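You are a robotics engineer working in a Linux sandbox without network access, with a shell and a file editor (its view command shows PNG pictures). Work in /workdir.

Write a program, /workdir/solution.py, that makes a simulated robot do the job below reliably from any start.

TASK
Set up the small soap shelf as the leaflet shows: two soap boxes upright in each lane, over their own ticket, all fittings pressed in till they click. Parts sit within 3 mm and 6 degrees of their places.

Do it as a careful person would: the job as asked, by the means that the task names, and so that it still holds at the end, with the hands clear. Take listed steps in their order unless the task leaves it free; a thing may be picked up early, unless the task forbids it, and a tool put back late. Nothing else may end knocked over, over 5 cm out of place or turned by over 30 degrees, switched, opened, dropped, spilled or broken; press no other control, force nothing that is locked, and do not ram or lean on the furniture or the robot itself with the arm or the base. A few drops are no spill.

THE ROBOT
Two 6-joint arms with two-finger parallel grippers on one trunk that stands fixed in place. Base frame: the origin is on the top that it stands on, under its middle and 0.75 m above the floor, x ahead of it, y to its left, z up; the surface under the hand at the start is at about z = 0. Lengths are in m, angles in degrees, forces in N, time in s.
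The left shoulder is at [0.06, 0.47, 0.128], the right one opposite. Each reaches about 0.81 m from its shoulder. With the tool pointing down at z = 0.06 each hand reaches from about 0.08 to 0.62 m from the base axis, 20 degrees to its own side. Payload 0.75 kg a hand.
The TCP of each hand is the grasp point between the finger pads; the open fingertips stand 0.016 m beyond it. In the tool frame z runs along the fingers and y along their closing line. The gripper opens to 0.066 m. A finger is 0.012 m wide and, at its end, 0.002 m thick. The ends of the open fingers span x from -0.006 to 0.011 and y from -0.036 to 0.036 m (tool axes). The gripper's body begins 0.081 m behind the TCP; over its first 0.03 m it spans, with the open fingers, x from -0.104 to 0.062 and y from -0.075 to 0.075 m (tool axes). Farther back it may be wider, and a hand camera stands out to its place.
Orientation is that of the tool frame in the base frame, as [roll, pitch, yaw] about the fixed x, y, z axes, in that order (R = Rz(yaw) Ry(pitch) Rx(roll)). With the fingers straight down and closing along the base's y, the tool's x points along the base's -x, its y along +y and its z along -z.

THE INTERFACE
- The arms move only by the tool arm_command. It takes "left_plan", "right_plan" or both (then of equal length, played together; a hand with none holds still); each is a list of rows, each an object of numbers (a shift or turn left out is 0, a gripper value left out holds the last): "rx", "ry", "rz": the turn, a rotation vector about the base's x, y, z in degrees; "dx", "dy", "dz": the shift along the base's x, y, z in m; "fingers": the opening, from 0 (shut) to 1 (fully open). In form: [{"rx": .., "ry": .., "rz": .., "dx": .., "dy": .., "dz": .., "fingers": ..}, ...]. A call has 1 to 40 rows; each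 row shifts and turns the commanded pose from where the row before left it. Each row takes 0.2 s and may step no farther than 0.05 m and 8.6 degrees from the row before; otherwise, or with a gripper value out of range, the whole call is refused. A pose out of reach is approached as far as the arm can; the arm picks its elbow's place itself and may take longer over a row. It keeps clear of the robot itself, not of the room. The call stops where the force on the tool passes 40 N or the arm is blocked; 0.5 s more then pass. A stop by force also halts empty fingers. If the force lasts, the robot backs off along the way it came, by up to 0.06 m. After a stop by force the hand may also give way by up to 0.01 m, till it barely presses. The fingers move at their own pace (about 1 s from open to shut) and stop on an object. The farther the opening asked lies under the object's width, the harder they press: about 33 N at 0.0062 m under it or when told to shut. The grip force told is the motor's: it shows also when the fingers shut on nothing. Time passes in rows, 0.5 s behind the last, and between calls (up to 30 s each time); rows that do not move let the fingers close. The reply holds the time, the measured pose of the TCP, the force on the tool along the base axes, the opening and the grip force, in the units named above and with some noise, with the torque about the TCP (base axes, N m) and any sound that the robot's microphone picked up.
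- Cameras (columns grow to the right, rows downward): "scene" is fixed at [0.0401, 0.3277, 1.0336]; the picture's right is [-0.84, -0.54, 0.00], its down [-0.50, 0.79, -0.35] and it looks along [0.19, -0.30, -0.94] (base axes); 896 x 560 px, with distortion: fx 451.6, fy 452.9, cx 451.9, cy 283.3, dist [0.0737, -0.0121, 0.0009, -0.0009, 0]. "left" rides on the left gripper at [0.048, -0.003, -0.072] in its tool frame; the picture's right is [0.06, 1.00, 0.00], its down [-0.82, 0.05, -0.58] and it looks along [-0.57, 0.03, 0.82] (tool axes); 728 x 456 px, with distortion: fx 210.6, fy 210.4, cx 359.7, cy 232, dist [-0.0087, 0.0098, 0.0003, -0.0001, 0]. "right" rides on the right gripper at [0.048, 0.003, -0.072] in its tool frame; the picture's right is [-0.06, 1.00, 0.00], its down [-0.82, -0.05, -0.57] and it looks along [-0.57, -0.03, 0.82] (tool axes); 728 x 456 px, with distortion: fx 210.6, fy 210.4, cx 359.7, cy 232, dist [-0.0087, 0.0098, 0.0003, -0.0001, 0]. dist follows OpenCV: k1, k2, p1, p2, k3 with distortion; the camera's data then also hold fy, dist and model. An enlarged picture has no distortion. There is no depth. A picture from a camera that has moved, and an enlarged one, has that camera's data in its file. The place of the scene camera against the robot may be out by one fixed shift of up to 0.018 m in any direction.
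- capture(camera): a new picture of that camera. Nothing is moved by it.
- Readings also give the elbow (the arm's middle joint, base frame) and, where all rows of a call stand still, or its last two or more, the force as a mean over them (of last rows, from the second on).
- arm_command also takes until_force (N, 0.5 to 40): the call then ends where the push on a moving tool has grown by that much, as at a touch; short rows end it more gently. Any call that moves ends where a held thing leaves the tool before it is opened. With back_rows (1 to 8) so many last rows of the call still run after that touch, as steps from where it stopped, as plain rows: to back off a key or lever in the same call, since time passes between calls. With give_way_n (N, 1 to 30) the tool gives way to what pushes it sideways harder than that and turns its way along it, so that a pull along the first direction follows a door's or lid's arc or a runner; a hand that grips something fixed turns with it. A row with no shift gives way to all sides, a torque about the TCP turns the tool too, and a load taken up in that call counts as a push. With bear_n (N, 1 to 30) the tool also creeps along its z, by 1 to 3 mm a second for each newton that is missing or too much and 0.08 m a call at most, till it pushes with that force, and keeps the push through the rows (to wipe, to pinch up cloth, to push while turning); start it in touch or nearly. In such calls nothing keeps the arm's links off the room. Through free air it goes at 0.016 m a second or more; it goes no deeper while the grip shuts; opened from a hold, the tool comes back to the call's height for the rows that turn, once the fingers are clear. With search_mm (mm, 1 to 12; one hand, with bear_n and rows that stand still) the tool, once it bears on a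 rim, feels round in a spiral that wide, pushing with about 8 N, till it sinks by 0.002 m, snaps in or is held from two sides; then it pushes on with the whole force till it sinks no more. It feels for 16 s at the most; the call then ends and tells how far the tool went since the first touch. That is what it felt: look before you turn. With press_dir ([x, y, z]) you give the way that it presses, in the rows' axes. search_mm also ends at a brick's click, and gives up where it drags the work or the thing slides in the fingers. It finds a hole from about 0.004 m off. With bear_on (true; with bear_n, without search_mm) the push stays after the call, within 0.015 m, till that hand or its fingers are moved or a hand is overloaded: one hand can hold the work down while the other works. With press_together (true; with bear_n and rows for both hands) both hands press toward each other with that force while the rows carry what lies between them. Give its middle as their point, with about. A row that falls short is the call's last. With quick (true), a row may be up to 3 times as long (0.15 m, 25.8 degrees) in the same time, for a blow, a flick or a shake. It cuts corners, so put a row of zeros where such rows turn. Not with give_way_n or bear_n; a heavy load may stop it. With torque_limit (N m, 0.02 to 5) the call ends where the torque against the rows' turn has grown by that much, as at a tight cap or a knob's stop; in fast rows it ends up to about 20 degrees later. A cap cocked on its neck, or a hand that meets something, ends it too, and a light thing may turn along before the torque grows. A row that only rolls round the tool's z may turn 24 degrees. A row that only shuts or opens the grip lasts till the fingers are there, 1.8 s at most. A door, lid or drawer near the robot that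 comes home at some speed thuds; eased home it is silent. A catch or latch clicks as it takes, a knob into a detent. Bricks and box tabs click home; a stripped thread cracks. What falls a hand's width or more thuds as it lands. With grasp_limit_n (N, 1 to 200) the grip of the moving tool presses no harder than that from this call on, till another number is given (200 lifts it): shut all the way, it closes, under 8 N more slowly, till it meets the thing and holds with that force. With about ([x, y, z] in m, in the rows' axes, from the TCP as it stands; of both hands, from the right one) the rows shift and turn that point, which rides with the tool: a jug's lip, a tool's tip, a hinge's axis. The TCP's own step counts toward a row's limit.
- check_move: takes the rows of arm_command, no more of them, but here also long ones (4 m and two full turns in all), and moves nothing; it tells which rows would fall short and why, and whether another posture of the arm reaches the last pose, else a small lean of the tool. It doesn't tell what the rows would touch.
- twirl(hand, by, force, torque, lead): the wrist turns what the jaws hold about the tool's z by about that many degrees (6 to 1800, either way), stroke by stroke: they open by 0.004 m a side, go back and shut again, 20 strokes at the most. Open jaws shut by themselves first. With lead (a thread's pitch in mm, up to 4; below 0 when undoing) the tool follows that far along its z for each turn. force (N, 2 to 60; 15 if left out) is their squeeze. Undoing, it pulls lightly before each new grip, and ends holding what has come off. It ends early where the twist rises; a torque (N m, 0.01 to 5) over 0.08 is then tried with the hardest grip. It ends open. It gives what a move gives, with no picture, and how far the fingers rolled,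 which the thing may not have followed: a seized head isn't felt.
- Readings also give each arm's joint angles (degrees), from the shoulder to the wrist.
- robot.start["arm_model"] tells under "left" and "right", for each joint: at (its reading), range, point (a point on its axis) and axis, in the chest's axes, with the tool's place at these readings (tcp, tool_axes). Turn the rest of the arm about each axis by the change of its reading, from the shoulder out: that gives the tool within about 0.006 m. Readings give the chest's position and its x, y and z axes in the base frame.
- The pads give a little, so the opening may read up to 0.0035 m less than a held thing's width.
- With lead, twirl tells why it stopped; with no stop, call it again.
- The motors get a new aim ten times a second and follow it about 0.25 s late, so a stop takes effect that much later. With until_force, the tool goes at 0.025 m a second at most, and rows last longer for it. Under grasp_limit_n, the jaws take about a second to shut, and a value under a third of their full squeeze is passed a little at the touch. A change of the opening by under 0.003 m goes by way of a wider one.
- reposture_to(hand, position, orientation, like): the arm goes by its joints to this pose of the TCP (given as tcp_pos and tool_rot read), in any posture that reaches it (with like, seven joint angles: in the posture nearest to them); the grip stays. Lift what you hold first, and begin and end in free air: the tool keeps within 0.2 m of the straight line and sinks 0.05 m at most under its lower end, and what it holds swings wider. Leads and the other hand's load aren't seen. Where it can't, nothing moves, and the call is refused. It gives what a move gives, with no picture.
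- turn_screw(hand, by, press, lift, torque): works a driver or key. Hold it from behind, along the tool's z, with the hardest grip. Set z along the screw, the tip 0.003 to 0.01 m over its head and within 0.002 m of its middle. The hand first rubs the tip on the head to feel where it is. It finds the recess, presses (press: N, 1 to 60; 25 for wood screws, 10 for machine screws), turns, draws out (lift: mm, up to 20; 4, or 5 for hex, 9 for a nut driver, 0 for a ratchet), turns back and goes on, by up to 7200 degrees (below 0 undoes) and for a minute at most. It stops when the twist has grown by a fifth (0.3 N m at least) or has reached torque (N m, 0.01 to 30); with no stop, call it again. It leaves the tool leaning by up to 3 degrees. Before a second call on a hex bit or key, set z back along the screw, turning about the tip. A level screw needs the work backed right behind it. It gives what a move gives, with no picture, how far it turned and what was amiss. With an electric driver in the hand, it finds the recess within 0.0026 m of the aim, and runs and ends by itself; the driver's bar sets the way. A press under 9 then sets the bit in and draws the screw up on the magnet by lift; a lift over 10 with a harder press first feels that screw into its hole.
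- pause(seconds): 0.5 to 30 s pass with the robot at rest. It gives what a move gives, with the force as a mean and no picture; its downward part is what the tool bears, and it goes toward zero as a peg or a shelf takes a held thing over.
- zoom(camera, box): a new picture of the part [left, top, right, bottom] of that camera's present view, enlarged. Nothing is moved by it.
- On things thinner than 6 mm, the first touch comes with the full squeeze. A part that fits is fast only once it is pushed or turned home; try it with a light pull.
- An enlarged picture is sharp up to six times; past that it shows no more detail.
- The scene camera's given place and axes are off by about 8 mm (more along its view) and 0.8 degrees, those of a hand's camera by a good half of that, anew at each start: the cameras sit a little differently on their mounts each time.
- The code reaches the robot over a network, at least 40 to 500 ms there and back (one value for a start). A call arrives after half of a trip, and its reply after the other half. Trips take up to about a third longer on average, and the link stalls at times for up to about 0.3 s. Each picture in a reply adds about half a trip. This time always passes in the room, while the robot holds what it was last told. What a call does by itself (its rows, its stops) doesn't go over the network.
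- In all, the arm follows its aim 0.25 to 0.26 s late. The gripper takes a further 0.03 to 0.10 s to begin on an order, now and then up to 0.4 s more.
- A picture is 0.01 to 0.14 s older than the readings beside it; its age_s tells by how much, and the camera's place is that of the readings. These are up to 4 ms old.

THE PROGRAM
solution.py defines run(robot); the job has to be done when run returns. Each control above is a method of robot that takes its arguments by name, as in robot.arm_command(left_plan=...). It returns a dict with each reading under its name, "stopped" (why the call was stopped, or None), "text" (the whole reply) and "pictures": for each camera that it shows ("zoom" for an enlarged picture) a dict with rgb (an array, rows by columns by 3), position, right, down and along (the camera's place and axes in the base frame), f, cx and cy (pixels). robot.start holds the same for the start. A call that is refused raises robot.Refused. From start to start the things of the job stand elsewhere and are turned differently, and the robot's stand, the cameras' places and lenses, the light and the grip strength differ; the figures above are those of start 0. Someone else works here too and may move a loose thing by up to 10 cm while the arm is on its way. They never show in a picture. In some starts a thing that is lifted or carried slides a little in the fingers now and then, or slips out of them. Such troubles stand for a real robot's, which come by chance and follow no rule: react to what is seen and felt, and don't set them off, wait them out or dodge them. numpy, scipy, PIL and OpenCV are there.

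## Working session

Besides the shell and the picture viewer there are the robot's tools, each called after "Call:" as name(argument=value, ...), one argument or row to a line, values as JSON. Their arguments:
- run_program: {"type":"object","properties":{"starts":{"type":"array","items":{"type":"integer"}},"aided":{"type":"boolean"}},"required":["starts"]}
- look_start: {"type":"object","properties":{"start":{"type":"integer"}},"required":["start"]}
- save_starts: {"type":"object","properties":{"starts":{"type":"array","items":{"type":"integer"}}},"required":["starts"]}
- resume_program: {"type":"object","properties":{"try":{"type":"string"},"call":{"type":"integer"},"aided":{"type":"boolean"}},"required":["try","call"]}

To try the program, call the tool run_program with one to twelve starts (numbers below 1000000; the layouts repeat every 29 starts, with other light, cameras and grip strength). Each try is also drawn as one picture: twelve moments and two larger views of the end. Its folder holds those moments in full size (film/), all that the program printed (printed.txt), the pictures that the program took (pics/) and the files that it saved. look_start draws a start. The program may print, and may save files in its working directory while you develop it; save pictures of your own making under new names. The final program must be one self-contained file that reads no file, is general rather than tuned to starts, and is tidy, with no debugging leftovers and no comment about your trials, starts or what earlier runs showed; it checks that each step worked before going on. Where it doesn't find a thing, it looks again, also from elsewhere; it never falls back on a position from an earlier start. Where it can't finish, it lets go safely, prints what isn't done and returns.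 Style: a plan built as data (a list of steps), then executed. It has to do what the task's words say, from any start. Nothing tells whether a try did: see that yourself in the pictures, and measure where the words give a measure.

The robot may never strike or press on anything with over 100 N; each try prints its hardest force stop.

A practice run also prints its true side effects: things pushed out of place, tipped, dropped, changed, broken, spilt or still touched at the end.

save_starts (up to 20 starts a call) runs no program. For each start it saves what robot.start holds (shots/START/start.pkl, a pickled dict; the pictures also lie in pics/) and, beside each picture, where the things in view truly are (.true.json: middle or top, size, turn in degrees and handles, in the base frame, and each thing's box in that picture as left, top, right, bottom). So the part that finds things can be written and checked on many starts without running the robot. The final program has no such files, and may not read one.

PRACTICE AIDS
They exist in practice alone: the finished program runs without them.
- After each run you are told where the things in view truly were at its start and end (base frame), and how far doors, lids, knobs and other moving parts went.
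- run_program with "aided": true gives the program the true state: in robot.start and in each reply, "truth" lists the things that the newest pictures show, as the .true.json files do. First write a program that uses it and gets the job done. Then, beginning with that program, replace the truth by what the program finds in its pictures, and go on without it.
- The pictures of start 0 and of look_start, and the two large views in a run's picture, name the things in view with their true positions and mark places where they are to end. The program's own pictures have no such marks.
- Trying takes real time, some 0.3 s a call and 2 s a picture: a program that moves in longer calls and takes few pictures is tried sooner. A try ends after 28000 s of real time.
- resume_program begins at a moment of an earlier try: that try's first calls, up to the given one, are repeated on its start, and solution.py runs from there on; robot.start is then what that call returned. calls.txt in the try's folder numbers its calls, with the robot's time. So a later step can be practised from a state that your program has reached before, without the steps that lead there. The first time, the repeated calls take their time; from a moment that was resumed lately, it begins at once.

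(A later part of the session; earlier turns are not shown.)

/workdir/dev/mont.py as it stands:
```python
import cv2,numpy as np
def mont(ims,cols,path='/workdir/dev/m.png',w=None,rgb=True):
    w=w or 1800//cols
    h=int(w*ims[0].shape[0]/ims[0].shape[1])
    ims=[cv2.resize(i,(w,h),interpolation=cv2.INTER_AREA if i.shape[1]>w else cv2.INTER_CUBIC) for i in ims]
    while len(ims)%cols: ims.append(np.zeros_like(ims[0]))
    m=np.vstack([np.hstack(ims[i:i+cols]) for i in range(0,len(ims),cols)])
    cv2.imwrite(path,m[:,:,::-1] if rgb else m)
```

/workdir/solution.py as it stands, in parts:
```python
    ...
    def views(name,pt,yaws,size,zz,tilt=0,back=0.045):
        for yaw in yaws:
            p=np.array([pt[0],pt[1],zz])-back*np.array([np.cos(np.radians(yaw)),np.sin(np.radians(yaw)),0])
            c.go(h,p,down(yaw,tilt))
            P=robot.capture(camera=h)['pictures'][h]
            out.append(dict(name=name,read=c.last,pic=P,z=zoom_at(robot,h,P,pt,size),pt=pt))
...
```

Call:
run_program(
  starts=[15],
  aided=true,
)

```text
start 15: the program ran to its end; ended at 57 s after 51 calls; force stops 0; side effects: none; picture: runs/008_start15/film.png
truly, at the start (base frame, m): slotted shelf base middle [0.278, 0.0, 0.011], turned -90.0 degrees; lavender soap box middle [0.108, -0.067, 0.026], turned 129.0 degrees; lavender soap box middle [0.134, -0.206, 0.026], turned -10.0 degrees; olive soap box middle [0.336, -0.291, 0.026], turned -8.0 degrees; olive soap box middle [0.23, -0.366, 0.026], turned 88.0 degrees; orange soap box middle [0.498, -0.389, 0.026], turned -96.0 degrees; orange soap box middle [0.426, -0.294, 0.026], turned -55.0 degrees; lane divider middle [0.42, 0.344, 0.023], turned 88.0 degrees; lane divider middle [0.418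, 0.176, 0.023], turned -171.0 degrees; lane divider middle [0.258, 0.529, 0.023], turned -50.0 degrees; lane divider middle [0.25, 0.411, 0.023], turned 58.0 degrees; front fence middle [0.029, 0.315, 0.014], turned 53.0 degrees; back stop middle [0.289, 0.313, 0.028], turned -18.0 degrees; lavender price ticket middle [0.12, 0.044, 0.016], turned -63.0 degrees; front fence middle [0.165, 0.221, 0.014], turned -8.0 degrees; back stop middle [0.54, 0.395, 0.028], turned -171.0 degrees
truly, at the end (base frame, m): slotted shelf base middle [0.278, 0.0, 0.011], turned -90.0 degrees; lavender soap box middle [0.108, -0.067, 0.026], turned 129.0 degrees; lavender soap box middle [0.134, -0.206, 0.026], turned -10.0 degrees; olive soap box middle [0.336, -0.291, 0.026], turned -8.0 degrees; olive soap box middle [0.23, -0.366, 0.026], turned 88.0 degrees; orange soap box middle [0.498, -0.389, 0.026], turned -96.0 degrees; orange soap box middle [0.426, -0.294, 0.026], turned -55.0 degrees; lane divider middle [0.42, 0.344, 0.023], turned 88.0 degrees; lane divider middle [0.418, 0.176, 0.023], turned -171.0 degrees; lane divider middle [0.258, 0.529, 0.023], turned -50.0 degrees; lane divider middle [0.25, 0.411, 0.023], turned 58.0 degrees; front fence middle [0.029, 0.315, 0.014], turned 53.0 degrees; back stop middle [0.289, 0.313, 0.028], turned -18.0 degrees; lavender price ticket middle [0.12, 0.044, 0.016], turned -63.0 degrees; front fence middle [0.165, 0.221, 0.014], turned -8.0 degrees; back stop middle [0.54, 0.395, 0.028], turned -171.0 degrees
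flag [ 0.08701218 -0.31937053  0.008     ]
{'name': 'lavender soap box', 'centre': [0.134, -0.206, 0.026], 'size': [0.076, 0.03, 0.052], 'yaw': -10.0, 'tilt': 0, 'foot_top_z': [0.0, 0.052]}
```

```bash
cd /workdir/dev; python3 -c "
from mont import *
import pickle
o=pickle.load(open('../runs/008_start15/views.pkl','rb'))
g=lambda x:np.clip((x/255.)**0.6*255,0,255).astype('u1')
mont([g(x['z']['rgb']) for x in o[:4]],2)
mont([x['z']['rgb'] for x in o[4:]]+[o[-1]['pic']['rgb']],4,'m2.png')
for x in o[:4]: print(x['read']['right_tcp_pos'],x['read']['right_tool_rot'],{k:v for k,v in x['z'].items() if k in('f','cx','cy')})
"
```

```text
[0.2222, -0.1214, 0.3326] [179.4, 0.3, -143.7] {'f': 1706.3, 'cx': 408.5, 'cy': 653.9}
[0.2222, -0.1214, 0.3326] [179.4, 0.3, -143.7] {'f': 3863.2, 'cx': 360.8, 'cy': 1226.5}
[0.2205, -0.1202, 0.3333] [180.0, 1.2, 127.0] {'f': 1706.3, 'cx': 408.5, 'cy': 653.9}
[0.2205, -0.1202, 0.3333] [180.0, 1.2, 127.0] {'f': 3863.2, 'cx': 360.8, 'cy': 1226.5}
```

View /workdir/dev/m.png

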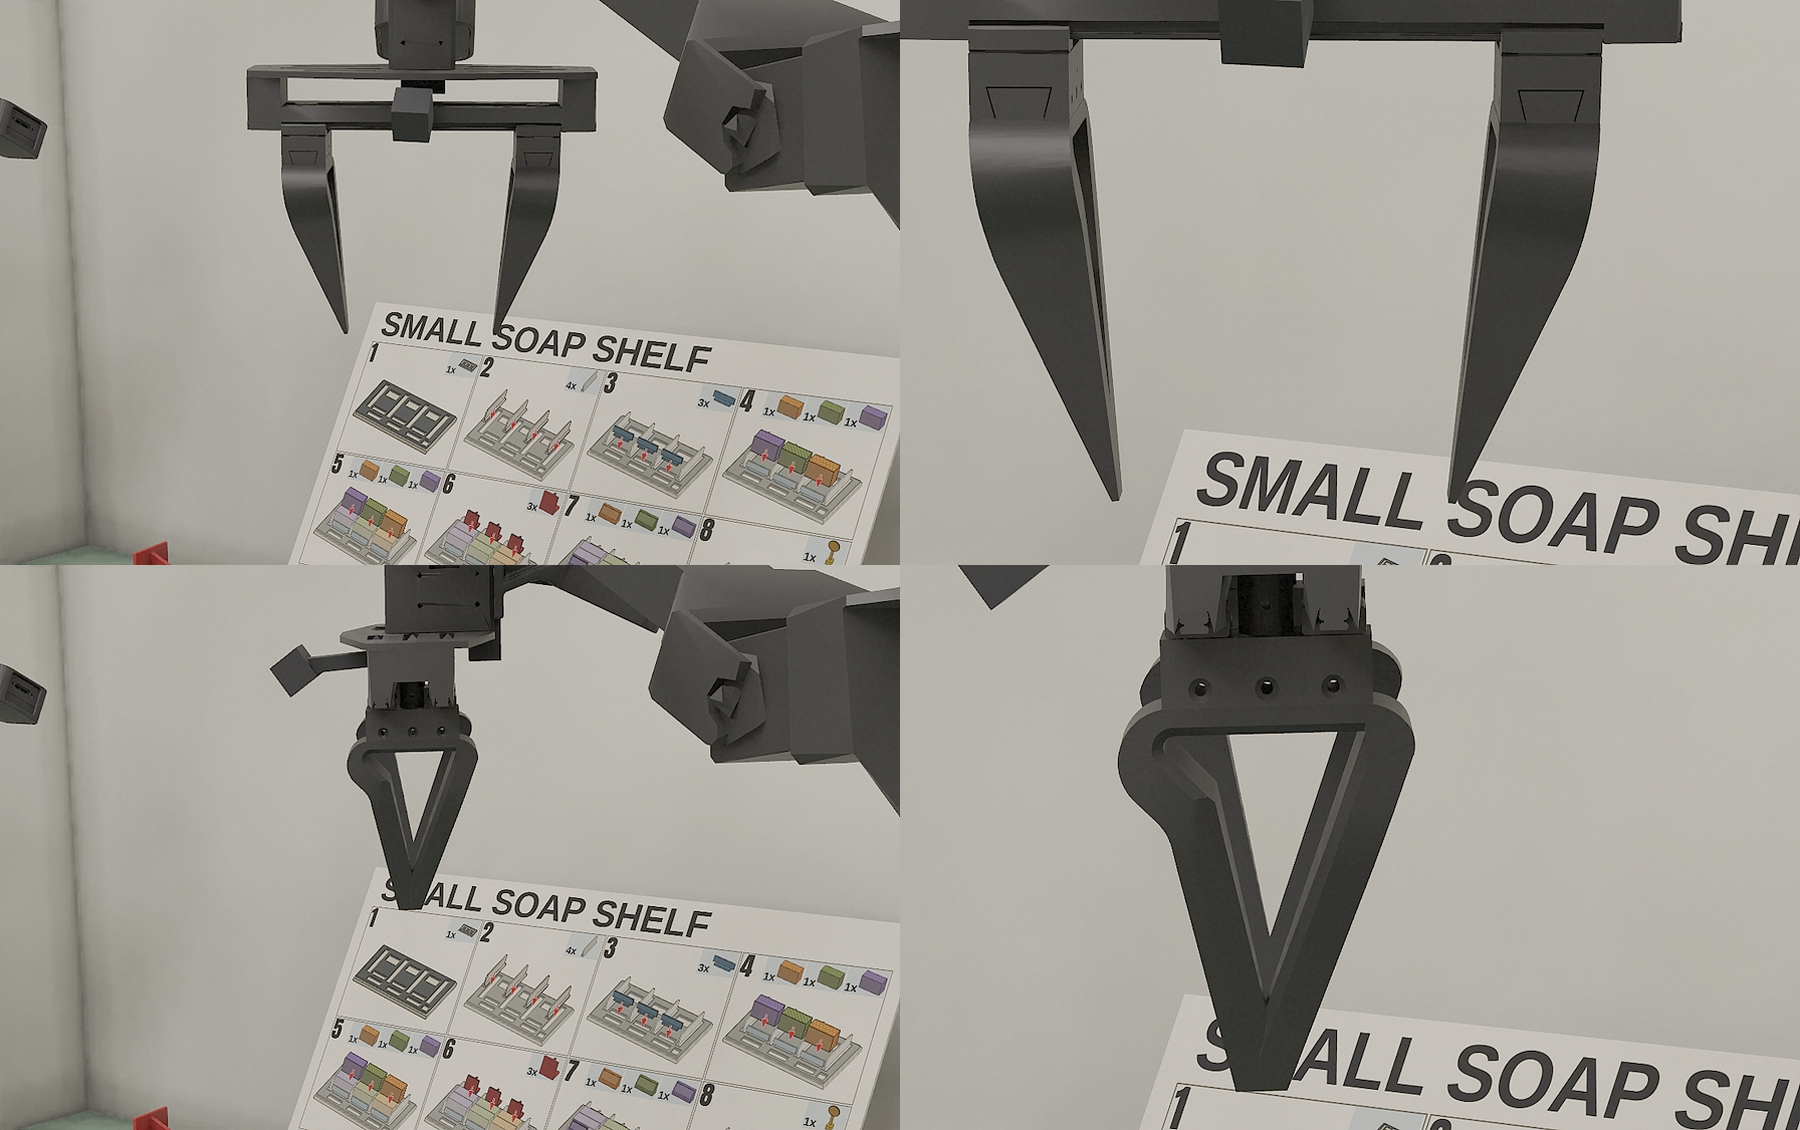

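View /workdir/dev/m2.png

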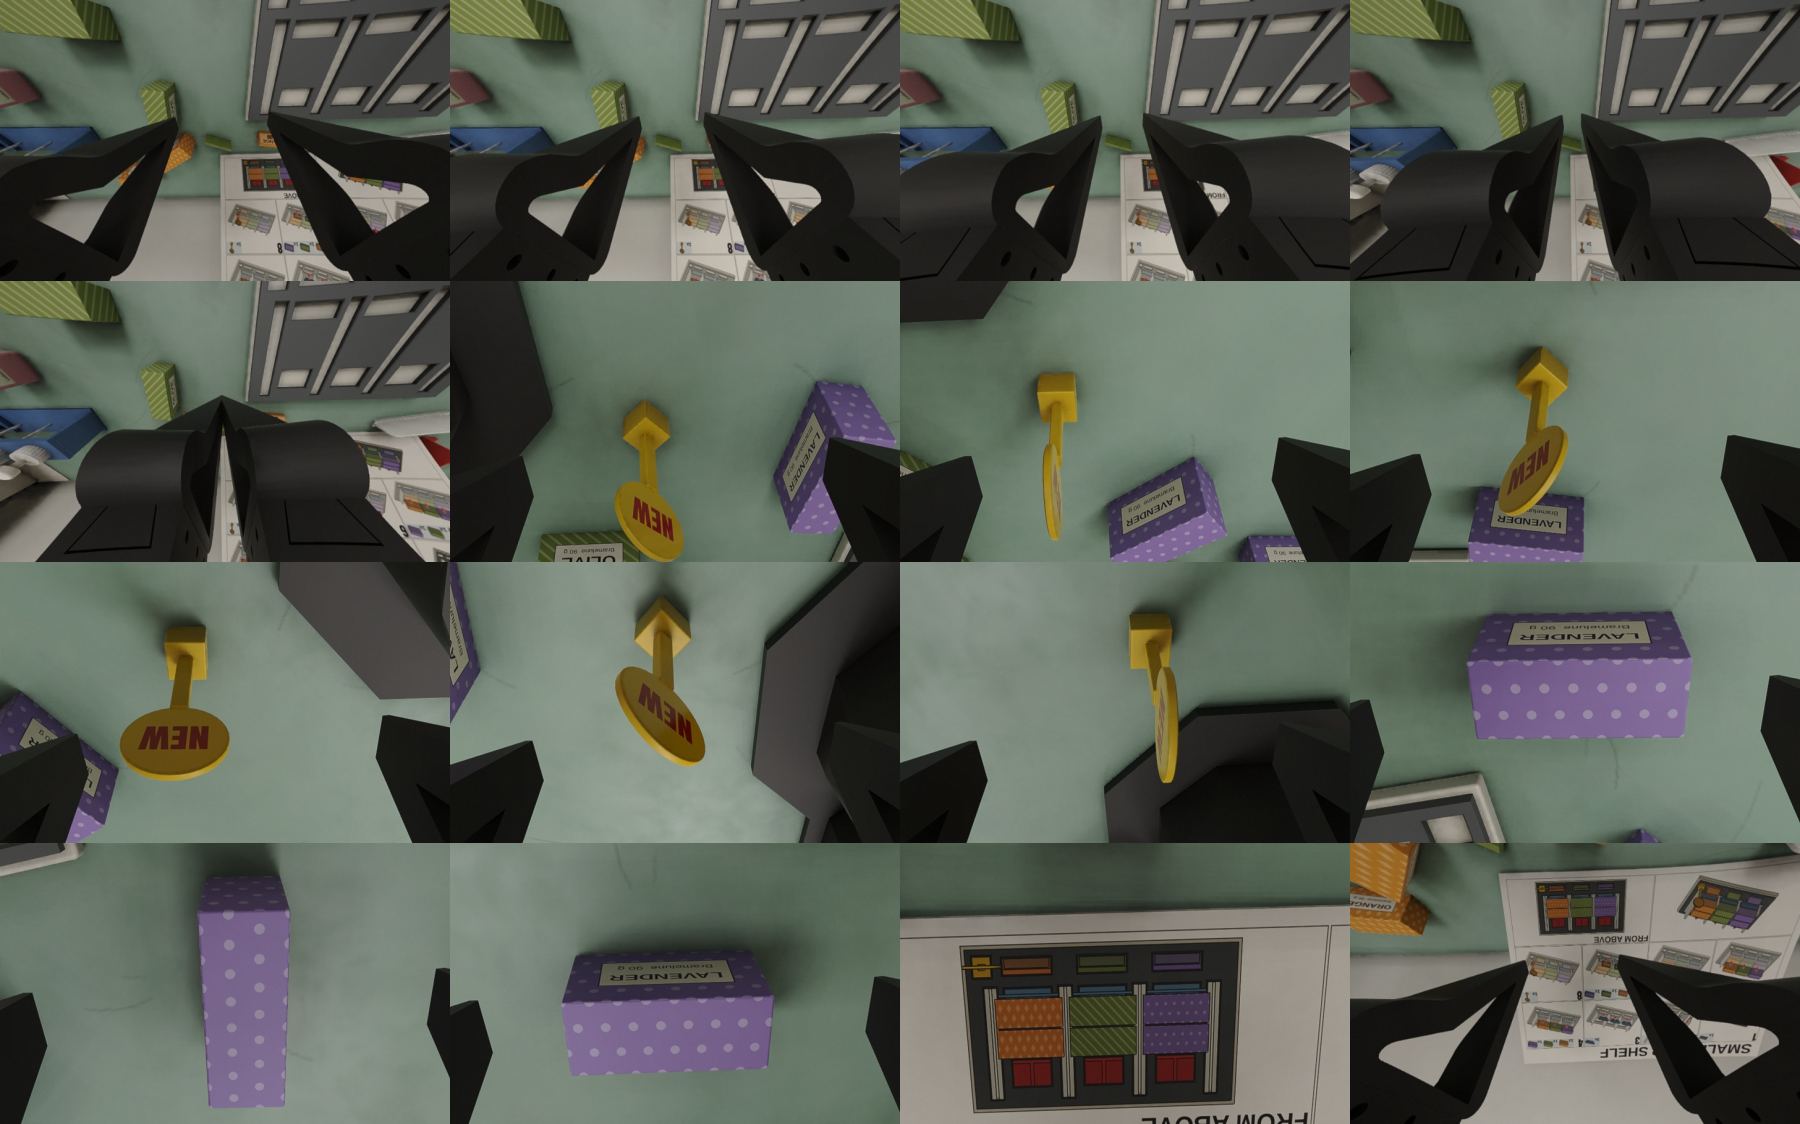

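```bash
cd /workdir; ls -la . src dev runs; cat src/a_geometry.py
```

```text
.:
total 36
drwxr-xr-x  8 agent agent 4096 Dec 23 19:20 .
drwxr-xr-x 22 root  root  4096 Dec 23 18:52 ..
drwxr-xr-x  3 agent agent 4096 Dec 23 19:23 dev
drwxr-xr-x  2 agent agent 4096 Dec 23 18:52 pics
drwxr-xr-x 17 agent agent 4096 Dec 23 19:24 runs
drwxr-xr-x 22 agent agent 4096 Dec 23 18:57 shots
-rw-r--r--  1 agent agent 2289 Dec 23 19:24 solution.py
drwxr-xr-x  2 agent agent 4096 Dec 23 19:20 src
drwxr-xr-x  3 agent agent 4096 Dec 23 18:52 start0

dev:
total 95320
drwxr-xr-x 3 agent agent     4096 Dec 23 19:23 .
drwxr-xr-x 8 agent agent     4096 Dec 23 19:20 ..
drwxr-xr-x 2 agent agent     4096 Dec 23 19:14 __pycache__
-rw-r--r-- 1 agent agent     1744 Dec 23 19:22 armfit.py
-rw-r--r-- 1 agent agent      439 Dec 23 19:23 armgrav.py
-rw-r--r-- 1 agent agent 88098372 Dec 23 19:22 basefit.pkl
-rw-r--r-- 1 agent agent     2805 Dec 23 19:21 basefit.py
-rw-r--r-- 1 agent agent     1212 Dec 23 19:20 basefit2.py
-rw-r--r-- 1 agent agent      715 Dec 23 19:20 core.py
-rw-r--r-- 1 agent agent     1418 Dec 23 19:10 kin.py
-rw-r--r-- 1 agent agent     1362 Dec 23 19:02 kit.py
-rw-r--r-- 1 agent agent     1912 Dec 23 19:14 kit2.py
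-rw-r--r-- 1 agent agent     1171 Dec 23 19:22 lagfit.py
-rw-r--r-- 1 agent agent     1193 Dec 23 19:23 lagfit2.py
-rw-r--r-- 1 agent agent      682 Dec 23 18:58 lst.py
-rw-r--r-- 1 agent agent  2431792 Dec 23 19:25 m.png
-rw-r--r-- 1 agent agent  2320808 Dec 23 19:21 m10.png
-rw-r--r-- 1 agent agent  2433160 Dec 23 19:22 m11.png
-rw-r--r-- 1 agent agent  2246390 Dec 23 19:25 m2.png
-rw-r--r-- 1 agent agent      444 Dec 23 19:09 mont.py
-rw-r--r-- 1 agent agent     1807 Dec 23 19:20 shapefit.py

runs:
total 68
drwxr-xr-x 17 agent agent 4096 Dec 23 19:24 .
drwxr-xr-x  8 agent agent 4096 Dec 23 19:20 ..
drwxr-xr-x  3 agent agent 4096 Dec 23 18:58 002_start1
drwxr-xr-x  4 agent agent 4096 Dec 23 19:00 003_start3
drwxr-xr-x  4 agent agent 4096 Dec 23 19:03 004_start0
drwxr-xr-x  4 agent agent 4096 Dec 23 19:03 004_start1
drwxr-xr-x  4 agent agent 4096 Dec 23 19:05 005_start0
drwxr-xr-x  4 agent agent 4096 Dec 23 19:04 005_start2
drwxr-xr-x  4 agent agent 4096 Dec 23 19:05 005_start3
drwxr-xr-x  4 agent agent 4096 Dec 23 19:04 005_start4
drwxr-xr-x  4 agent agent 4096 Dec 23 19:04 005_start5
drwxr-xr-x  4 agent agent 4096 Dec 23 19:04 005_start6
drwxr-xr-x  4 agent agent 4096 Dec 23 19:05 005_start7
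drwxr-xr-x  4 agent agent 4096 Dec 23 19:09 006_start7
drwxr-xr-x  4 agent agent 4096 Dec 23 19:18 007_start10
drwxr-xr-x  4 agent agent 4096 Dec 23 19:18 007_start11
drwxr-xr-x  4 agent agent 4096 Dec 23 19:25 008_start15

src:
total 28
drwxr-xr-x 2 agent agent  4096 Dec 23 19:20 .
drwxr-xr-x 8 agent agent  4096 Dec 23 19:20 ..
-rw-r--r-- 1 agent agent  6261 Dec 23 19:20 a_geometry.py
-rw-r--r-- 1 agent agent 10694 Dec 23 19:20 c_vision.py
import itertools
from dataclasses import dataclass

import cv2
import numpy as np
from scipy.optimize import least_squares
from scipy.spatial import ConvexHull, cKDTree
from scipy.spatial.transform import Rotation

MM = 1e-3
DEG = np.pi / 180


# ---------------------------------------------------------------- poses (4 x 4 matrices)

def pose(position=(0, 0, 0), rotation=None):
    out = np.eye(4)
    out[:3, 3] = position
    if rotation is not None:
        out[:3, :3] = rotation
    return out


def rot_x(a):
    return np.array([[1, 0, 0], [0, np.cos(a), -np.sin(a)], [0, np.sin(a), np.cos(a)]])


def rot_y(a):
    return np.array([[np.cos(a), 0, np.sin(a)], [0, 1, 0], [-np.sin(a), 0, np.cos(a)]])


def rot_z(a):
    return np.array([[np.cos(a), -np.sin(a), 0], [np.sin(a), np.cos(a), 0], [0, 0, 1]])


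def flat(x, y, yaw=0.0, z=0.0):
    return pose((x, y, z), rot_z(yaw))


def inverse(p):
    return pose(-p[:3, :3].T @ p[:3, 3], p[:3, :3].T)


def apply(p, points):
    return np.asarray(points) @ p[:3, :3].T + p[:3, 3]


def from_twist(t):
    """The pose that shifts by t[:3] and turns by the rotation vector t[3:]."""
    return pose(t[:3], cv2.Rodrigues(np.array(t[3:], float))[0])


def to_twist(p):
    return np.r_[p[:3, 3], Rotation.from_matrix(p[:3, :3]).as_rotvec()]


def yaw_of(p):
    return np.arctan2(p[1, 0], p[0, 0])


def wrap(a):
    return (a + np.pi) % (2 * np.pi) - np.pi


def unit(v):
    return v / np.maximum(np.linalg.norm(v, axis=-1, keepdims=True), 1e-12)


def shifted(p, shift):
    return pose(p[:3, 3] + shift, p[:3, :3])


def raised(p, height):
    return shifted(p, (0, 0, height))


def apart(a, b):
    """Distance and angle between two poses."""
    t = to_twist(inverse(a) @ b)
    return np.linalg.norm(t[:3]), np.linalg.norm(t[3:])


# ---------------------------------------------------------------- solids

class Solid:
    """The convex hull of some corners (mm), with edges rounded by a radius (mm)."""

    def __init__(self, corners, rounding=0.0):
        self.corners = np.array(corners, float) * MM
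        self.rounding = rounding * MM
        hull = ConvexHull(self.corners)
        _, first, face = np.unique(np.round(hull.equations * [1, 1, 1, 100], 4) + 0.0, axis=0,
                                   return_index=True, return_inverse=True)
        face = face.ravel()
        self.normals, self.offsets = hull.equations[first, :3], hull.equations[first, 3]
        self.edges = []
        for i, others in enumerate(hull.neighbors):
            for k, j in enumerate(others):
                if j > i and face[i] != face[j]:
                    a, b = self.corners[np.delete(hull.simplices[i], k)]
                    self.edges.append((a, b, self.normals[face[i]], self.normals[face[j]]))

    def distance(self, points):
        """A lower bound of each point's distance from the solid; negative inside."""
        return (points @ self.normals.T + self.offsets).max(-1)

    def entry(self, origin, rays, grow=0.0):
        """How far along each ray (in lengths of it) the solid begins; inf for a miss."""
        rate = rays @ self.normals.T
        rate = np.where(np.abs(rate) < 1e-12, 1e-12, rate)
        at = -(self.normals @ origin + self.offsets - grow) / rate
        enter = np.where(rate < 0, at, -np.inf).max(1)
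        leave = np.where(rate > 0, at, np.inf).min(1)
        return np.where((enter < leave) & (leave > 0), enter, np.inf)


def block(xs, ys, zs, rounding=0.0):
    return Solid(list(itertools.product(xs, ys, zs)), rounding)


def prism(profile, span, axis, rounding=0.0):
    """A profile in the two other axes, drawn along one axis."""
    return Solid([np.insert(np.array(p, float), axis, s) for p in profile for s in span], rounding)


def arc(centre, radius, begin, end, count):
    a = np.linspace(begin, end, count) * DEG
    return [tuple(p) for p in np.c_[np.cos(a), np.sin(a)] * radius + centre]


def both(half):
    return -half, half


class Shape:
    """A rigid thing made of solids."""

    def __init__(self, solids, spacing=1.5 * MM):
        self.solids = solids
        self.corners = np.vstack([s.corners for s in solids])
        self.middle = (self.corners.min(0) + self.corners.max(0)) / 2
        self.radius = np.linalg.norm(self.corners - self.middle, axis=1).max()
        samples = []
        for solid in solids:
            for a, b, na, nb in solid.edges:
                count = int(np.linalg.norm(b - a) / spacing + 0.5)
                for k in range(count):
                    samples.append(np.r_[a + (b - a) * (k + 0.5) / count, unit(b - a), na, nb,
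                                         solid.rounding])
        self.samples = np.array(samples)

    def distance(self, points):
        return np.min([s.distance(points) for s in self.solids], axis=0)

    def entry(self, origin, rays, grow=0.0):
        return np.min([s.entry(origin, rays, grow) for s in self.solids], axis=0)

    def outline(self, eye, tops=False):
        """Points on the silhouette seen from eye, and the outward direction at each.

        With tops, the borders of the upward faces count too."""
        s = self.samples
        point, along, na, nb, rounding = s[:, :3], s[:, 3:6], s[:, 6:9], s[:, 9:12], s[:, 12:]
        sight = eye - point
        fa, fb = (na * sight).sum(1) > 0, (nb * sight).sum(1) > 0
        out = unit(np.cross(along, sight))
        rim = fa != fb
        up_a, up_b = na[:, 2] > 0.6, nb[:, 2] > 0.6
        crease = tops & fa & fb & (up_a != up_b)
        away = np.where(rim[:, None], na + nb, np.where(up_a[:, None], nb - na, na - nb))
        out *= np.sign((out * away).sum(1))[:, None]
        towards = np.where(rim[:, None], out, unit(na + nb))
        point = point + rounding * (towards - (na + nb) / (1 + (na * nb).sum(1))[:, None])
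        keep = rim | crease
        point, out, crease = point[keep], out[keep], crease[keep]
        lit = (tops & ((fa & up_a) | (fb & up_b)))[keep]
        beside = self.entry(eye, point + out * 0.9 * MM - eye)
        reach = np.linalg.norm(point - eye, axis=1)
        shown = (self.entry(eye, point - eye) > 1 - 2.5 * MM / reach)
        keep = shown & (np.isinf(beside) | crease | (lit & (beside > 1 + 3 * MM / reach)))
        return point[keep], out[keep]
```

```bash
cd /workdir; cat src/c_vision.py; cat dev/core.py dev/kin.py dev/kit2.py
```

```text
# ---------------------------------------------------------------- pictures

class View:
    """A picture without distortion, with the pose of the camera that took it."""

    def __init__(self, picture, balance=(1, 1, 1)):
        rgb = np.ascontiguousarray(picture["rgb"])
        self.focal = np.array([picture["f"], picture.get("fy", picture["f"])], float)
        self.centre = np.array([picture["cx"], picture["cy"]], float) - 0.5
        if "dist" in picture:
            lens = np.c_[np.diag(np.r_[self.focal, 1])[:, :2], np.r_[self.centre, 1]]
            rgb = cv2.undistort(rgb, lens, np.array(picture["dist"], float))
        self.rgb = cv2.GaussianBlur(rgb.astype(np.float32), (0, 0), 0.6) * np.float32(balance)
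        self.size = np.array(rgb.shape[1::-1])
        axes = np.array([picture[k] for k in ("right", "down", "along")], float).T
        self.pose = pose(picture["position"], Rotation.from_matrix(axes).as_matrix())
        self.blind = rgb.max(2) == 0
        self.maps = {}

    def pixels(self, points):
        """Where points given in the camera's frame show."""
        return points[..., :2] / np.maximum(points[..., 2:], 0.005) * self.focal + self.centre

    def project(self, points):
        return self.pixels(apply(inverse(self.pose), points))

    def rays(self, pixels):
        xy = (np.asarray(pixels, float) - self.centre) / self.focal
        return np.concatenate([xy, np.ones(xy.shape[:-1] + (1,))], -1) @ self.pose[:3, :3].T

    def ground(self, pixels, height=0.0):
        """The points at some height that show at these pixels."""
        rays = self.rays(pixels)
        return self.pose[:3, 3] + rays * (height - self.pose[2, 3]) / np.minimum(rays[..., 2:], -0.02)

    def sees(self, pixels):
        inside = ((pixels > 2) & (pixels < self.size - 3)).all(-1)
        return inside & ~pick_pixels(self.blind, pixels)

    def paint(self, shape, placed, mask=None, scale=1.0):
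        """The silhouette of a shape as a mask."""
        if mask is None:
            mask = np.zeros(np.int32(self.size[::-1] * scale), np.uint8)
        to_camera = inverse(self.pose) @ placed
        for solid in shape.solids:
            corners = apply(to_camera, solid.corners)
            if corners[:, 2].max() > 0.01:
                spots = np.clip((self.pixels(corners) + 0.5) * scale - 0.5, -2e4, 2e4)
                cv2.fillConvexPoly(mask, cv2.convexHull(np.int32(spots * 16)), 1, shift=4)
        return mask

    def map(self, colour):
        if colour not in self.maps:
            self.maps[colour] = likeness(self.rgb, colour)
        return self.maps[colour]


def pick_pixels(image, pixels):
    at = np.clip(np.rint(pixels), 0, np.array(image.shape[1::-1]) - 1).astype(int)
    return image[at[..., 1], at[..., 0]]


def sample(image, pixels):
    return cv2.remap(image, pixels.astype(np.float32), None, cv2.INTER_LINEAR,
                     borderMode=cv2.BORDER_REPLICATE)


def likeness(rgb, colour):
    """A map that is about 1 on things of this colour and about 0 on what lies round them."""
    r, g, b = np.moveaxis(rgb, -1, 0)
    total = r + g + b + 15
    if colour == "bright":
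        return np.log(total) * 1.2
    if colour == "green":
        return (2 * g - r - b) / total * 8
    if colour == "white":
        return np.log(total) * 1.5 - np.clip((2 * g - r - b) / total, 0.02, 0.2) * 6
    value = {"red": (r - 1.3 * np.maximum(g, b)) * 3,
             "blue": np.minimum(b - r, (b - g) * 2.5) * 7,
             "lavender": np.minimum(b - g, (r - g) * 2.5 + 0.03 * total) * 9,
             "orange": np.minimum(r - g, (g - b) * 1.5) * 7,
             "olive": np.minimum(g - b - 0.04 * total, (g - r) * 3 + 0.08 * total) * 9,
             "yellow": (np.minimum(g, r - 0.02 * total) - b - 0.1 * total) * 4}[colour] / total
    return np.clip(value, 0, 1)


# ---------------------------------------------------------------- fitting shapes to edges

@dataclass
class Fit:
    pose: np.ndarray          # of the thing, in the frame of the view's pose
    support: float            # share of its visible outline that was found
    count: int                # outline points found
    weight: np.ndarray        # information about a twist in the thing's own frame


def outline_in(view, traces, placed, hiders):
    """The visible outline: points and outward directions in the thing's frame, and their colours."""
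    eye = apply(inverse(placed), view.pose[:3, 3])
    found = [(point, out, np.full(len(point), colour)) for point, out, colour in traces(eye)]
    point, out, colour = (np.concatenate(column) for column in zip(*found))
    world = apply(placed, point)
    keep = view.sees(view.project(world))
    for shape, where in hiders:
        back = inverse(where)
        origin = apply(back, view.pose[:3, 3])
        rays = apply(back, world[keep]) - origin
        keep[keep] = shape.entry(origin, rays, 0.7 * MM) > 1 - 1.5 * MM / np.linalg.norm(rays, axis=1)
    return point[keep], out[keep], colour[keep]


def image_normals(view, to_camera, point, out):
    """Pixels of outline points, the edge's unit normal there and pixels per metre along it."""
    at = apply(to_camera, point)
    plane = unit(np.cross(at, np.cross(out @ to_camera[:3, :3].T, at)))
    normal = unit(plane[:, :2] / view.focal)
    return view.pixels(at), normal, view.focal[0] / np.maximum(at[:, 2], 0.01)


def find_edges(view, pixels, normal, colours, reach):
    """How far along each normal the colour falls off, and whether it clearly does."""
    steps = np.arange(-reach - 2.5, reach + 2.6, 0.5)
    line = pixels[:, None] + normal[:, None] * steps[:, None]
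    side = normal[:, None, ::-1] * [1, -1]
    fall = np.zeros((len(pixels), len(steps) - 4))
    for colour in set(colours):
        rows = colours == colour
        values = sum(sample(view.map(colour), line[rows] + k * side[rows]) for k in (-1, 0, 1)) / 3
        fall[rows] = values[:, :-4] - values[:, 4:]
    rgb = sum(sample(view.rgb, line + k * side) for k in (-1, 0, 1))
    contrast = np.linalg.norm(rgb[:, :-4] - rgb[:, 4:], axis=2)
    steps = steps[2:-2]
    peak = (fall >= np.roll(fall, 1, 1)) & (fall >= np.roll(fall, -1, 1)) & (np.abs(steps) <= reach)
    merit = peak * np.minimum(fall, 0.5) * (1 - 0.6 * (steps / (reach + 1.5)) ** 2)
    merit *= view.sees(line[:, 2:-2])
    best = merit.argmax(1)
    rows = np.arange(len(best))
    clear = merit[rows, best] > 0.07
    near = np.abs(np.arange(len(steps)) - best[:, None]) <= 2
    best = np.clip((contrast * near * (fall > 0)).argmax(1), 1, len(steps) - 2)
    left, mid, right = (contrast[rows, best + k] for k in (-1, 0, 1))
    nudge = np.clip(0.5 * (left - right) / np.minimum(left - 2 * mid + right, -1e-6), -0.5, 0.5)
    return steps[best] + 0.5 * nudge, clear


def pixel_rates(view, to_camera, point, normal):
    """How far each point moves along its normal (pixels) for a twist in the thing's frame."""
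    at = apply(to_camera, point)
    scaled = normal * view.focal / at[:, 2:]
    rate = np.c_[scaled, -(scaled * at[:, :2]).sum(1) / at[:, 2]] @ to_camera[:3, :3]
    return np.c_[rate, np.cross(point, rate)]


def spread(shift, turn, frame=None, about=(0, 0, 0)):
    """Information for these deviations along and about the axes of frame, turning about a point."""
    sigma = np.r_[np.broadcast_to(shift, 3), np.broadcast_to(turn, 3)]
    axes = np.eye(3) if frame is None else frame
    change = np.kron(np.eye(2), axes)
    change[:3, 3:] = axes @ np.cross(np.eye(3), about).T
    return change.T @ np.diag(sigma ** -2.0) @ change


def fit_edges(view, traces, start, prior, hiders=(), reaches=(5, 3, 2, 1.2, 0.8), expected=None):
    """Refine a pose so that the outline meets the picture's edges; reaches are in mm."""
    placed, expected = start, start if expected is None else expected
    result = Fit(start, 0.0, 0, np.zeros((6, 6)))
    for reach in reaches:
        point, out, colours = outline_in(view, traces, placed, hiders)
        if len(point) < 12:
            return Fit(start, 0.0, 0, np.zeros((6, 6)))
        to_camera = inverse(view.pose) @ placed
        pixels, normal, scale = image_normals(view, to_camera, point, out)
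        reach = float(np.ceil(np.clip(reach * MM * np.median(scale), 2, 40)))
        offset, clear = find_edges(view, pixels, normal, colours, reach)
        edge = pixels + normal * offset[:, None]
        for width in np.array([1.5, 1.0, 0.7, 0.6]) * reach + 0.3:
            to_camera = inverse(view.pose) @ placed
            error = ((edge - view.pixels(apply(to_camera, point))) * normal).sum(1)
            trust = clear * np.maximum(1 - (error / width) ** 2, 0) ** 2
            rates = pixel_rates(view, to_camera, point, normal)
            noise = 1.0 + 0.5 * reach
            weight = (rates.T * trust) @ rates / noise ** 2
            pull = (rates.T * trust) @ error / noise ** 2 + prior @ to_twist(inverse(placed) @ expected)
            placed = placed @ from_twist(np.linalg.solve(weight + prior, pull))
        met = clear & (np.abs(error) < np.maximum(1.0, 0.4 * MM * scale))
        result = Fit(placed, met.mean(), int(met.sum()), weight)
    return result


def slide_to_edges(view, traces, start, hiders=(), reach=20 * MM, turn=6 * DEG, step=1.5 * MM):
    """The level shift and turn of a pose that best lays its outline on the picture's edges."""
    point, out, colours = outline_in(view, traces, start, hiders)
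    if len(point) < 12:
        return start
    every = max(1, len(point) // 150)
    point, out, colours = point[::every], out[::every], colours[::every]
    _, normal, scale = image_normals(view, inverse(view.pose) @ start, point, out)
    probe = normal * np.maximum(1.5, 0.7 * step * scale)[:, None]
    world = apply(start, point)
    pivot = world.mean(0)
    arm = np.linalg.norm(world - pivot, axis=1).max()
    steps = np.arange(-round(reach / step), round(reach / step) + 1) * step
    shifts = np.array([(x, y, 0) for x in steps for y in steps if np.hypot(x, y) <= reach * 1.01])
    best = (-np.inf, start)
    for angle in np.linspace(-turn, turn, 2 * int(np.ceil(turn * arm / step / 1.5)) + 1):
        turned = pose(pivot, rot_z(angle)) @ pose(-pivot)
        pixels = view.project(apply(turned, world)[None] + shifts[:, None])
        score = np.zeros(len(shifts))
        for colour in set(colours):
            at, d = pixels[:, colours == colour], probe[colours == colour]
            fall = sample(view.map(colour), at - d) - sample(view.map(colour), at + d)
            score += (np.clip(fall, -0.6, 0.6) * view.sees(at)).sum(1)
        k = score.argmax()
        if score[k] > best[0]:
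            best = (score[k], pose(shifts[k]) @ turned @ start)
    return best[1]
import glob,pickle,sys
_src=''.join(open(f).read()+'\n\n' for f in sorted(glob.glob('/workdir/src/[a-z]_*.py')))
open('/tmp/_all.py','w').write(_src)
exec(compile(_src,'/tmp/_all.py','exec'))
np.set_printoptions(precision=2,suppress=True,linewidth=200)
def draw(view,traces,placed,hiders=(),img=None,col=(255,255,0),k=2,gain=1.3):
    if img is None:
        img=np.clip(view.rgb*gain,0,255).astype('u1'); img[view.blind]=img[view.blind]//2+np.uint8([40,0,0]); img=cv2.resize(img,None,fx=k,fy=k,interpolation=cv2.INTER_CUBIC)
    p,o,c=outline_in(view,traces,placed,hiders)
    for u in view.project(apply(placed,p)):
        cv2.circle(img,tuple(np.int32(((u+.5)*k-.5)*16)),14,col,-1,cv2.LINE_AA,4)
    return img
import numpy as np
from scipy.spatial.transform import Rotation as Rot
def rx(a): c,s=np.cos(a),np.sin(a); return np.array([[1,0,0],[0,c,-s],[0,s,c]])
def ry(a): c,s=np.cos(a),np.sin(a); return np.array([[c,0,s],[0,1,0],[-s,0,c]])
def rz(a): c,s=np.cos(a),np.sin(a); return np.array([[c,-s,0],[s,c,0],[0,0,1]])
SG={'left':-1,'right':1}
UP=np.array([0.05955,0,0.3]); FORE=0.3; HAND=0.1997
TOOL=np.array([[0,0,1.],[0,1,0],[-1,0,0]])
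def fk(h,q):
    s=SG[h]; q=np.asarray(q)
    R=rz(s*q[0])@ry(q[1]); p=np.array([0.06,-0.47*s,0.128])+R@UP
    R=R@ry(q[2]-np.pi/2); p=p+R[:,0]*FORE
    R=R@rx(s*q[3])@ry(q[4])@rx(s*q[5])
    return p+R[:,0]*HAND,R@TOOL
def ik(h,p,R,ref=None):
    s=SG[h]; W=R@TOOL.T
    w=p-W[:,0]*HAND-np.array([0.06,-0.47*s,0.128])
    a=np.arctan2(w[1],w[0]); r=np.hypot(w[0],w[1]); L=np.linalg.norm(UP); D=np.hypot(r,w[2])
    c1=(L*L+D*D-FORE**2)/(2*L*D); c2=(L*L+FORE**2-D*D)/(2*L*FORE)
    if abs(c1)>1: return None
    off=np.arctan2(UP[0],UP[2])
    q2=np.arctan2(r,w[2])-np.arccos(c1)-off; q3=np.pi-np.arccos(c2)+off
    M=(rz(a)@ry(q2+q3-np.pi/2)).T@W
    q5=np.arccos(np.clip(M[0,0],-1,1)); q4=np.arctan2(M[1,0],-M[2,0]); q6=np.arctan2(M[0,1],M[0,2])
    return np.array([s*a,q2,q3,s*q4,q5,s*q6])
def qread(r,h): return np.radians(np.array(r[h+'_joint angles'])[[0,1,3,4,5,6]])
def pose(r,h): return np.array(r[h+'_tcp_pos']),Rot.from_euler('xyz',r[h+'_tool_rot'],degrees=True).as_matrix()
import numpy as np, pickle
from kin import *
def down(yaw,tilt=0,roll=0): return rz(np.radians(yaw))@ry(np.radians(-tilt))@rx(np.radians(roll))@np.diag([-1.,1,-1])
class Cmd:
    def __init__(s,robot):
        s.r=robot; s.last=robot.start; s.log=[]
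        s.q={h:ik(h,*pose(s.last,h)) for h in SG}
    def rows(s,h,q1,step=0.04):
        q0=s.q[h]; n=1
        while True:
            P=[fk(h,q0+(q1-q0)*i/n) for i in range(n+1)]
            D=[np.r_[b[0]-a[0],Rot.from_matrix(b[1]@a[1].T).as_rotvec(degrees=True)] for a,b in zip(P,P[1:])]
            if all(np.linalg.norm(d[:3])<step and np.linalg.norm(d[3:])<8.4 for d in D): break
            n+=1
        return [dict(zip(('dx','dy','dz','rx','ry','rz'),map(float,d))) for d in D]
    def go(s,h,p,R=None,fingers=None,tail=0,step=0.04,**kw):
        q1=ik(h,np.array(p,float),R) if R is not None else np.array(p)
        rows=s.rows(h,q1,step)+[{'dx':0.0}]*tail
        if fingers is not None: rows[0]['fingers']=fingers
        q0=s.q[h]
        for i in range(0,len(rows),40):
            s.last=s.r.arm_command(**{h+'_plan':rows[i:i+40]},**kw)
            if s.last['stopped']: break
        s.q[h]=q1
        if s.last['stopped']:
            print(s.last['stopped']); s.q[h]=ik(h,*pose(s.last,h))
        s.log.append((h,q0,q1,s.last))
        return s.last
def lookposes(h,target,n,rng):
    out=[]
    while len(out)<n:
        R=down(rng.uniform(-180,180),rng.uniform(-25,25),rng.uniform(-15,15))
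        p=np.array([rng.uniform(0.15,0.47),rng.uniform(-0.05,0.42)*-SG[h],rng.uniform(0.14,0.3)])
        q=ik(h,p,R)
        if q is None or abs(q[5])>2.9 or q[4]>2.1 or q[4]<0.4 or q[1]<-0.22 or q[2]<0.5: continue
        if (p+R@[-0.104,0,-0.1])[0]>0.53: continue
        c=R.T@(target-p)-[0.048,0,-0.072]
        z=c@[-0.574,0,0.819]; v=c@[-0.819,0,-0.574]/z; u=c[1]/z
        if z>0 and -0.8<v<-0.25 and abs(u)<0.8: out.append(q)
    return out
```

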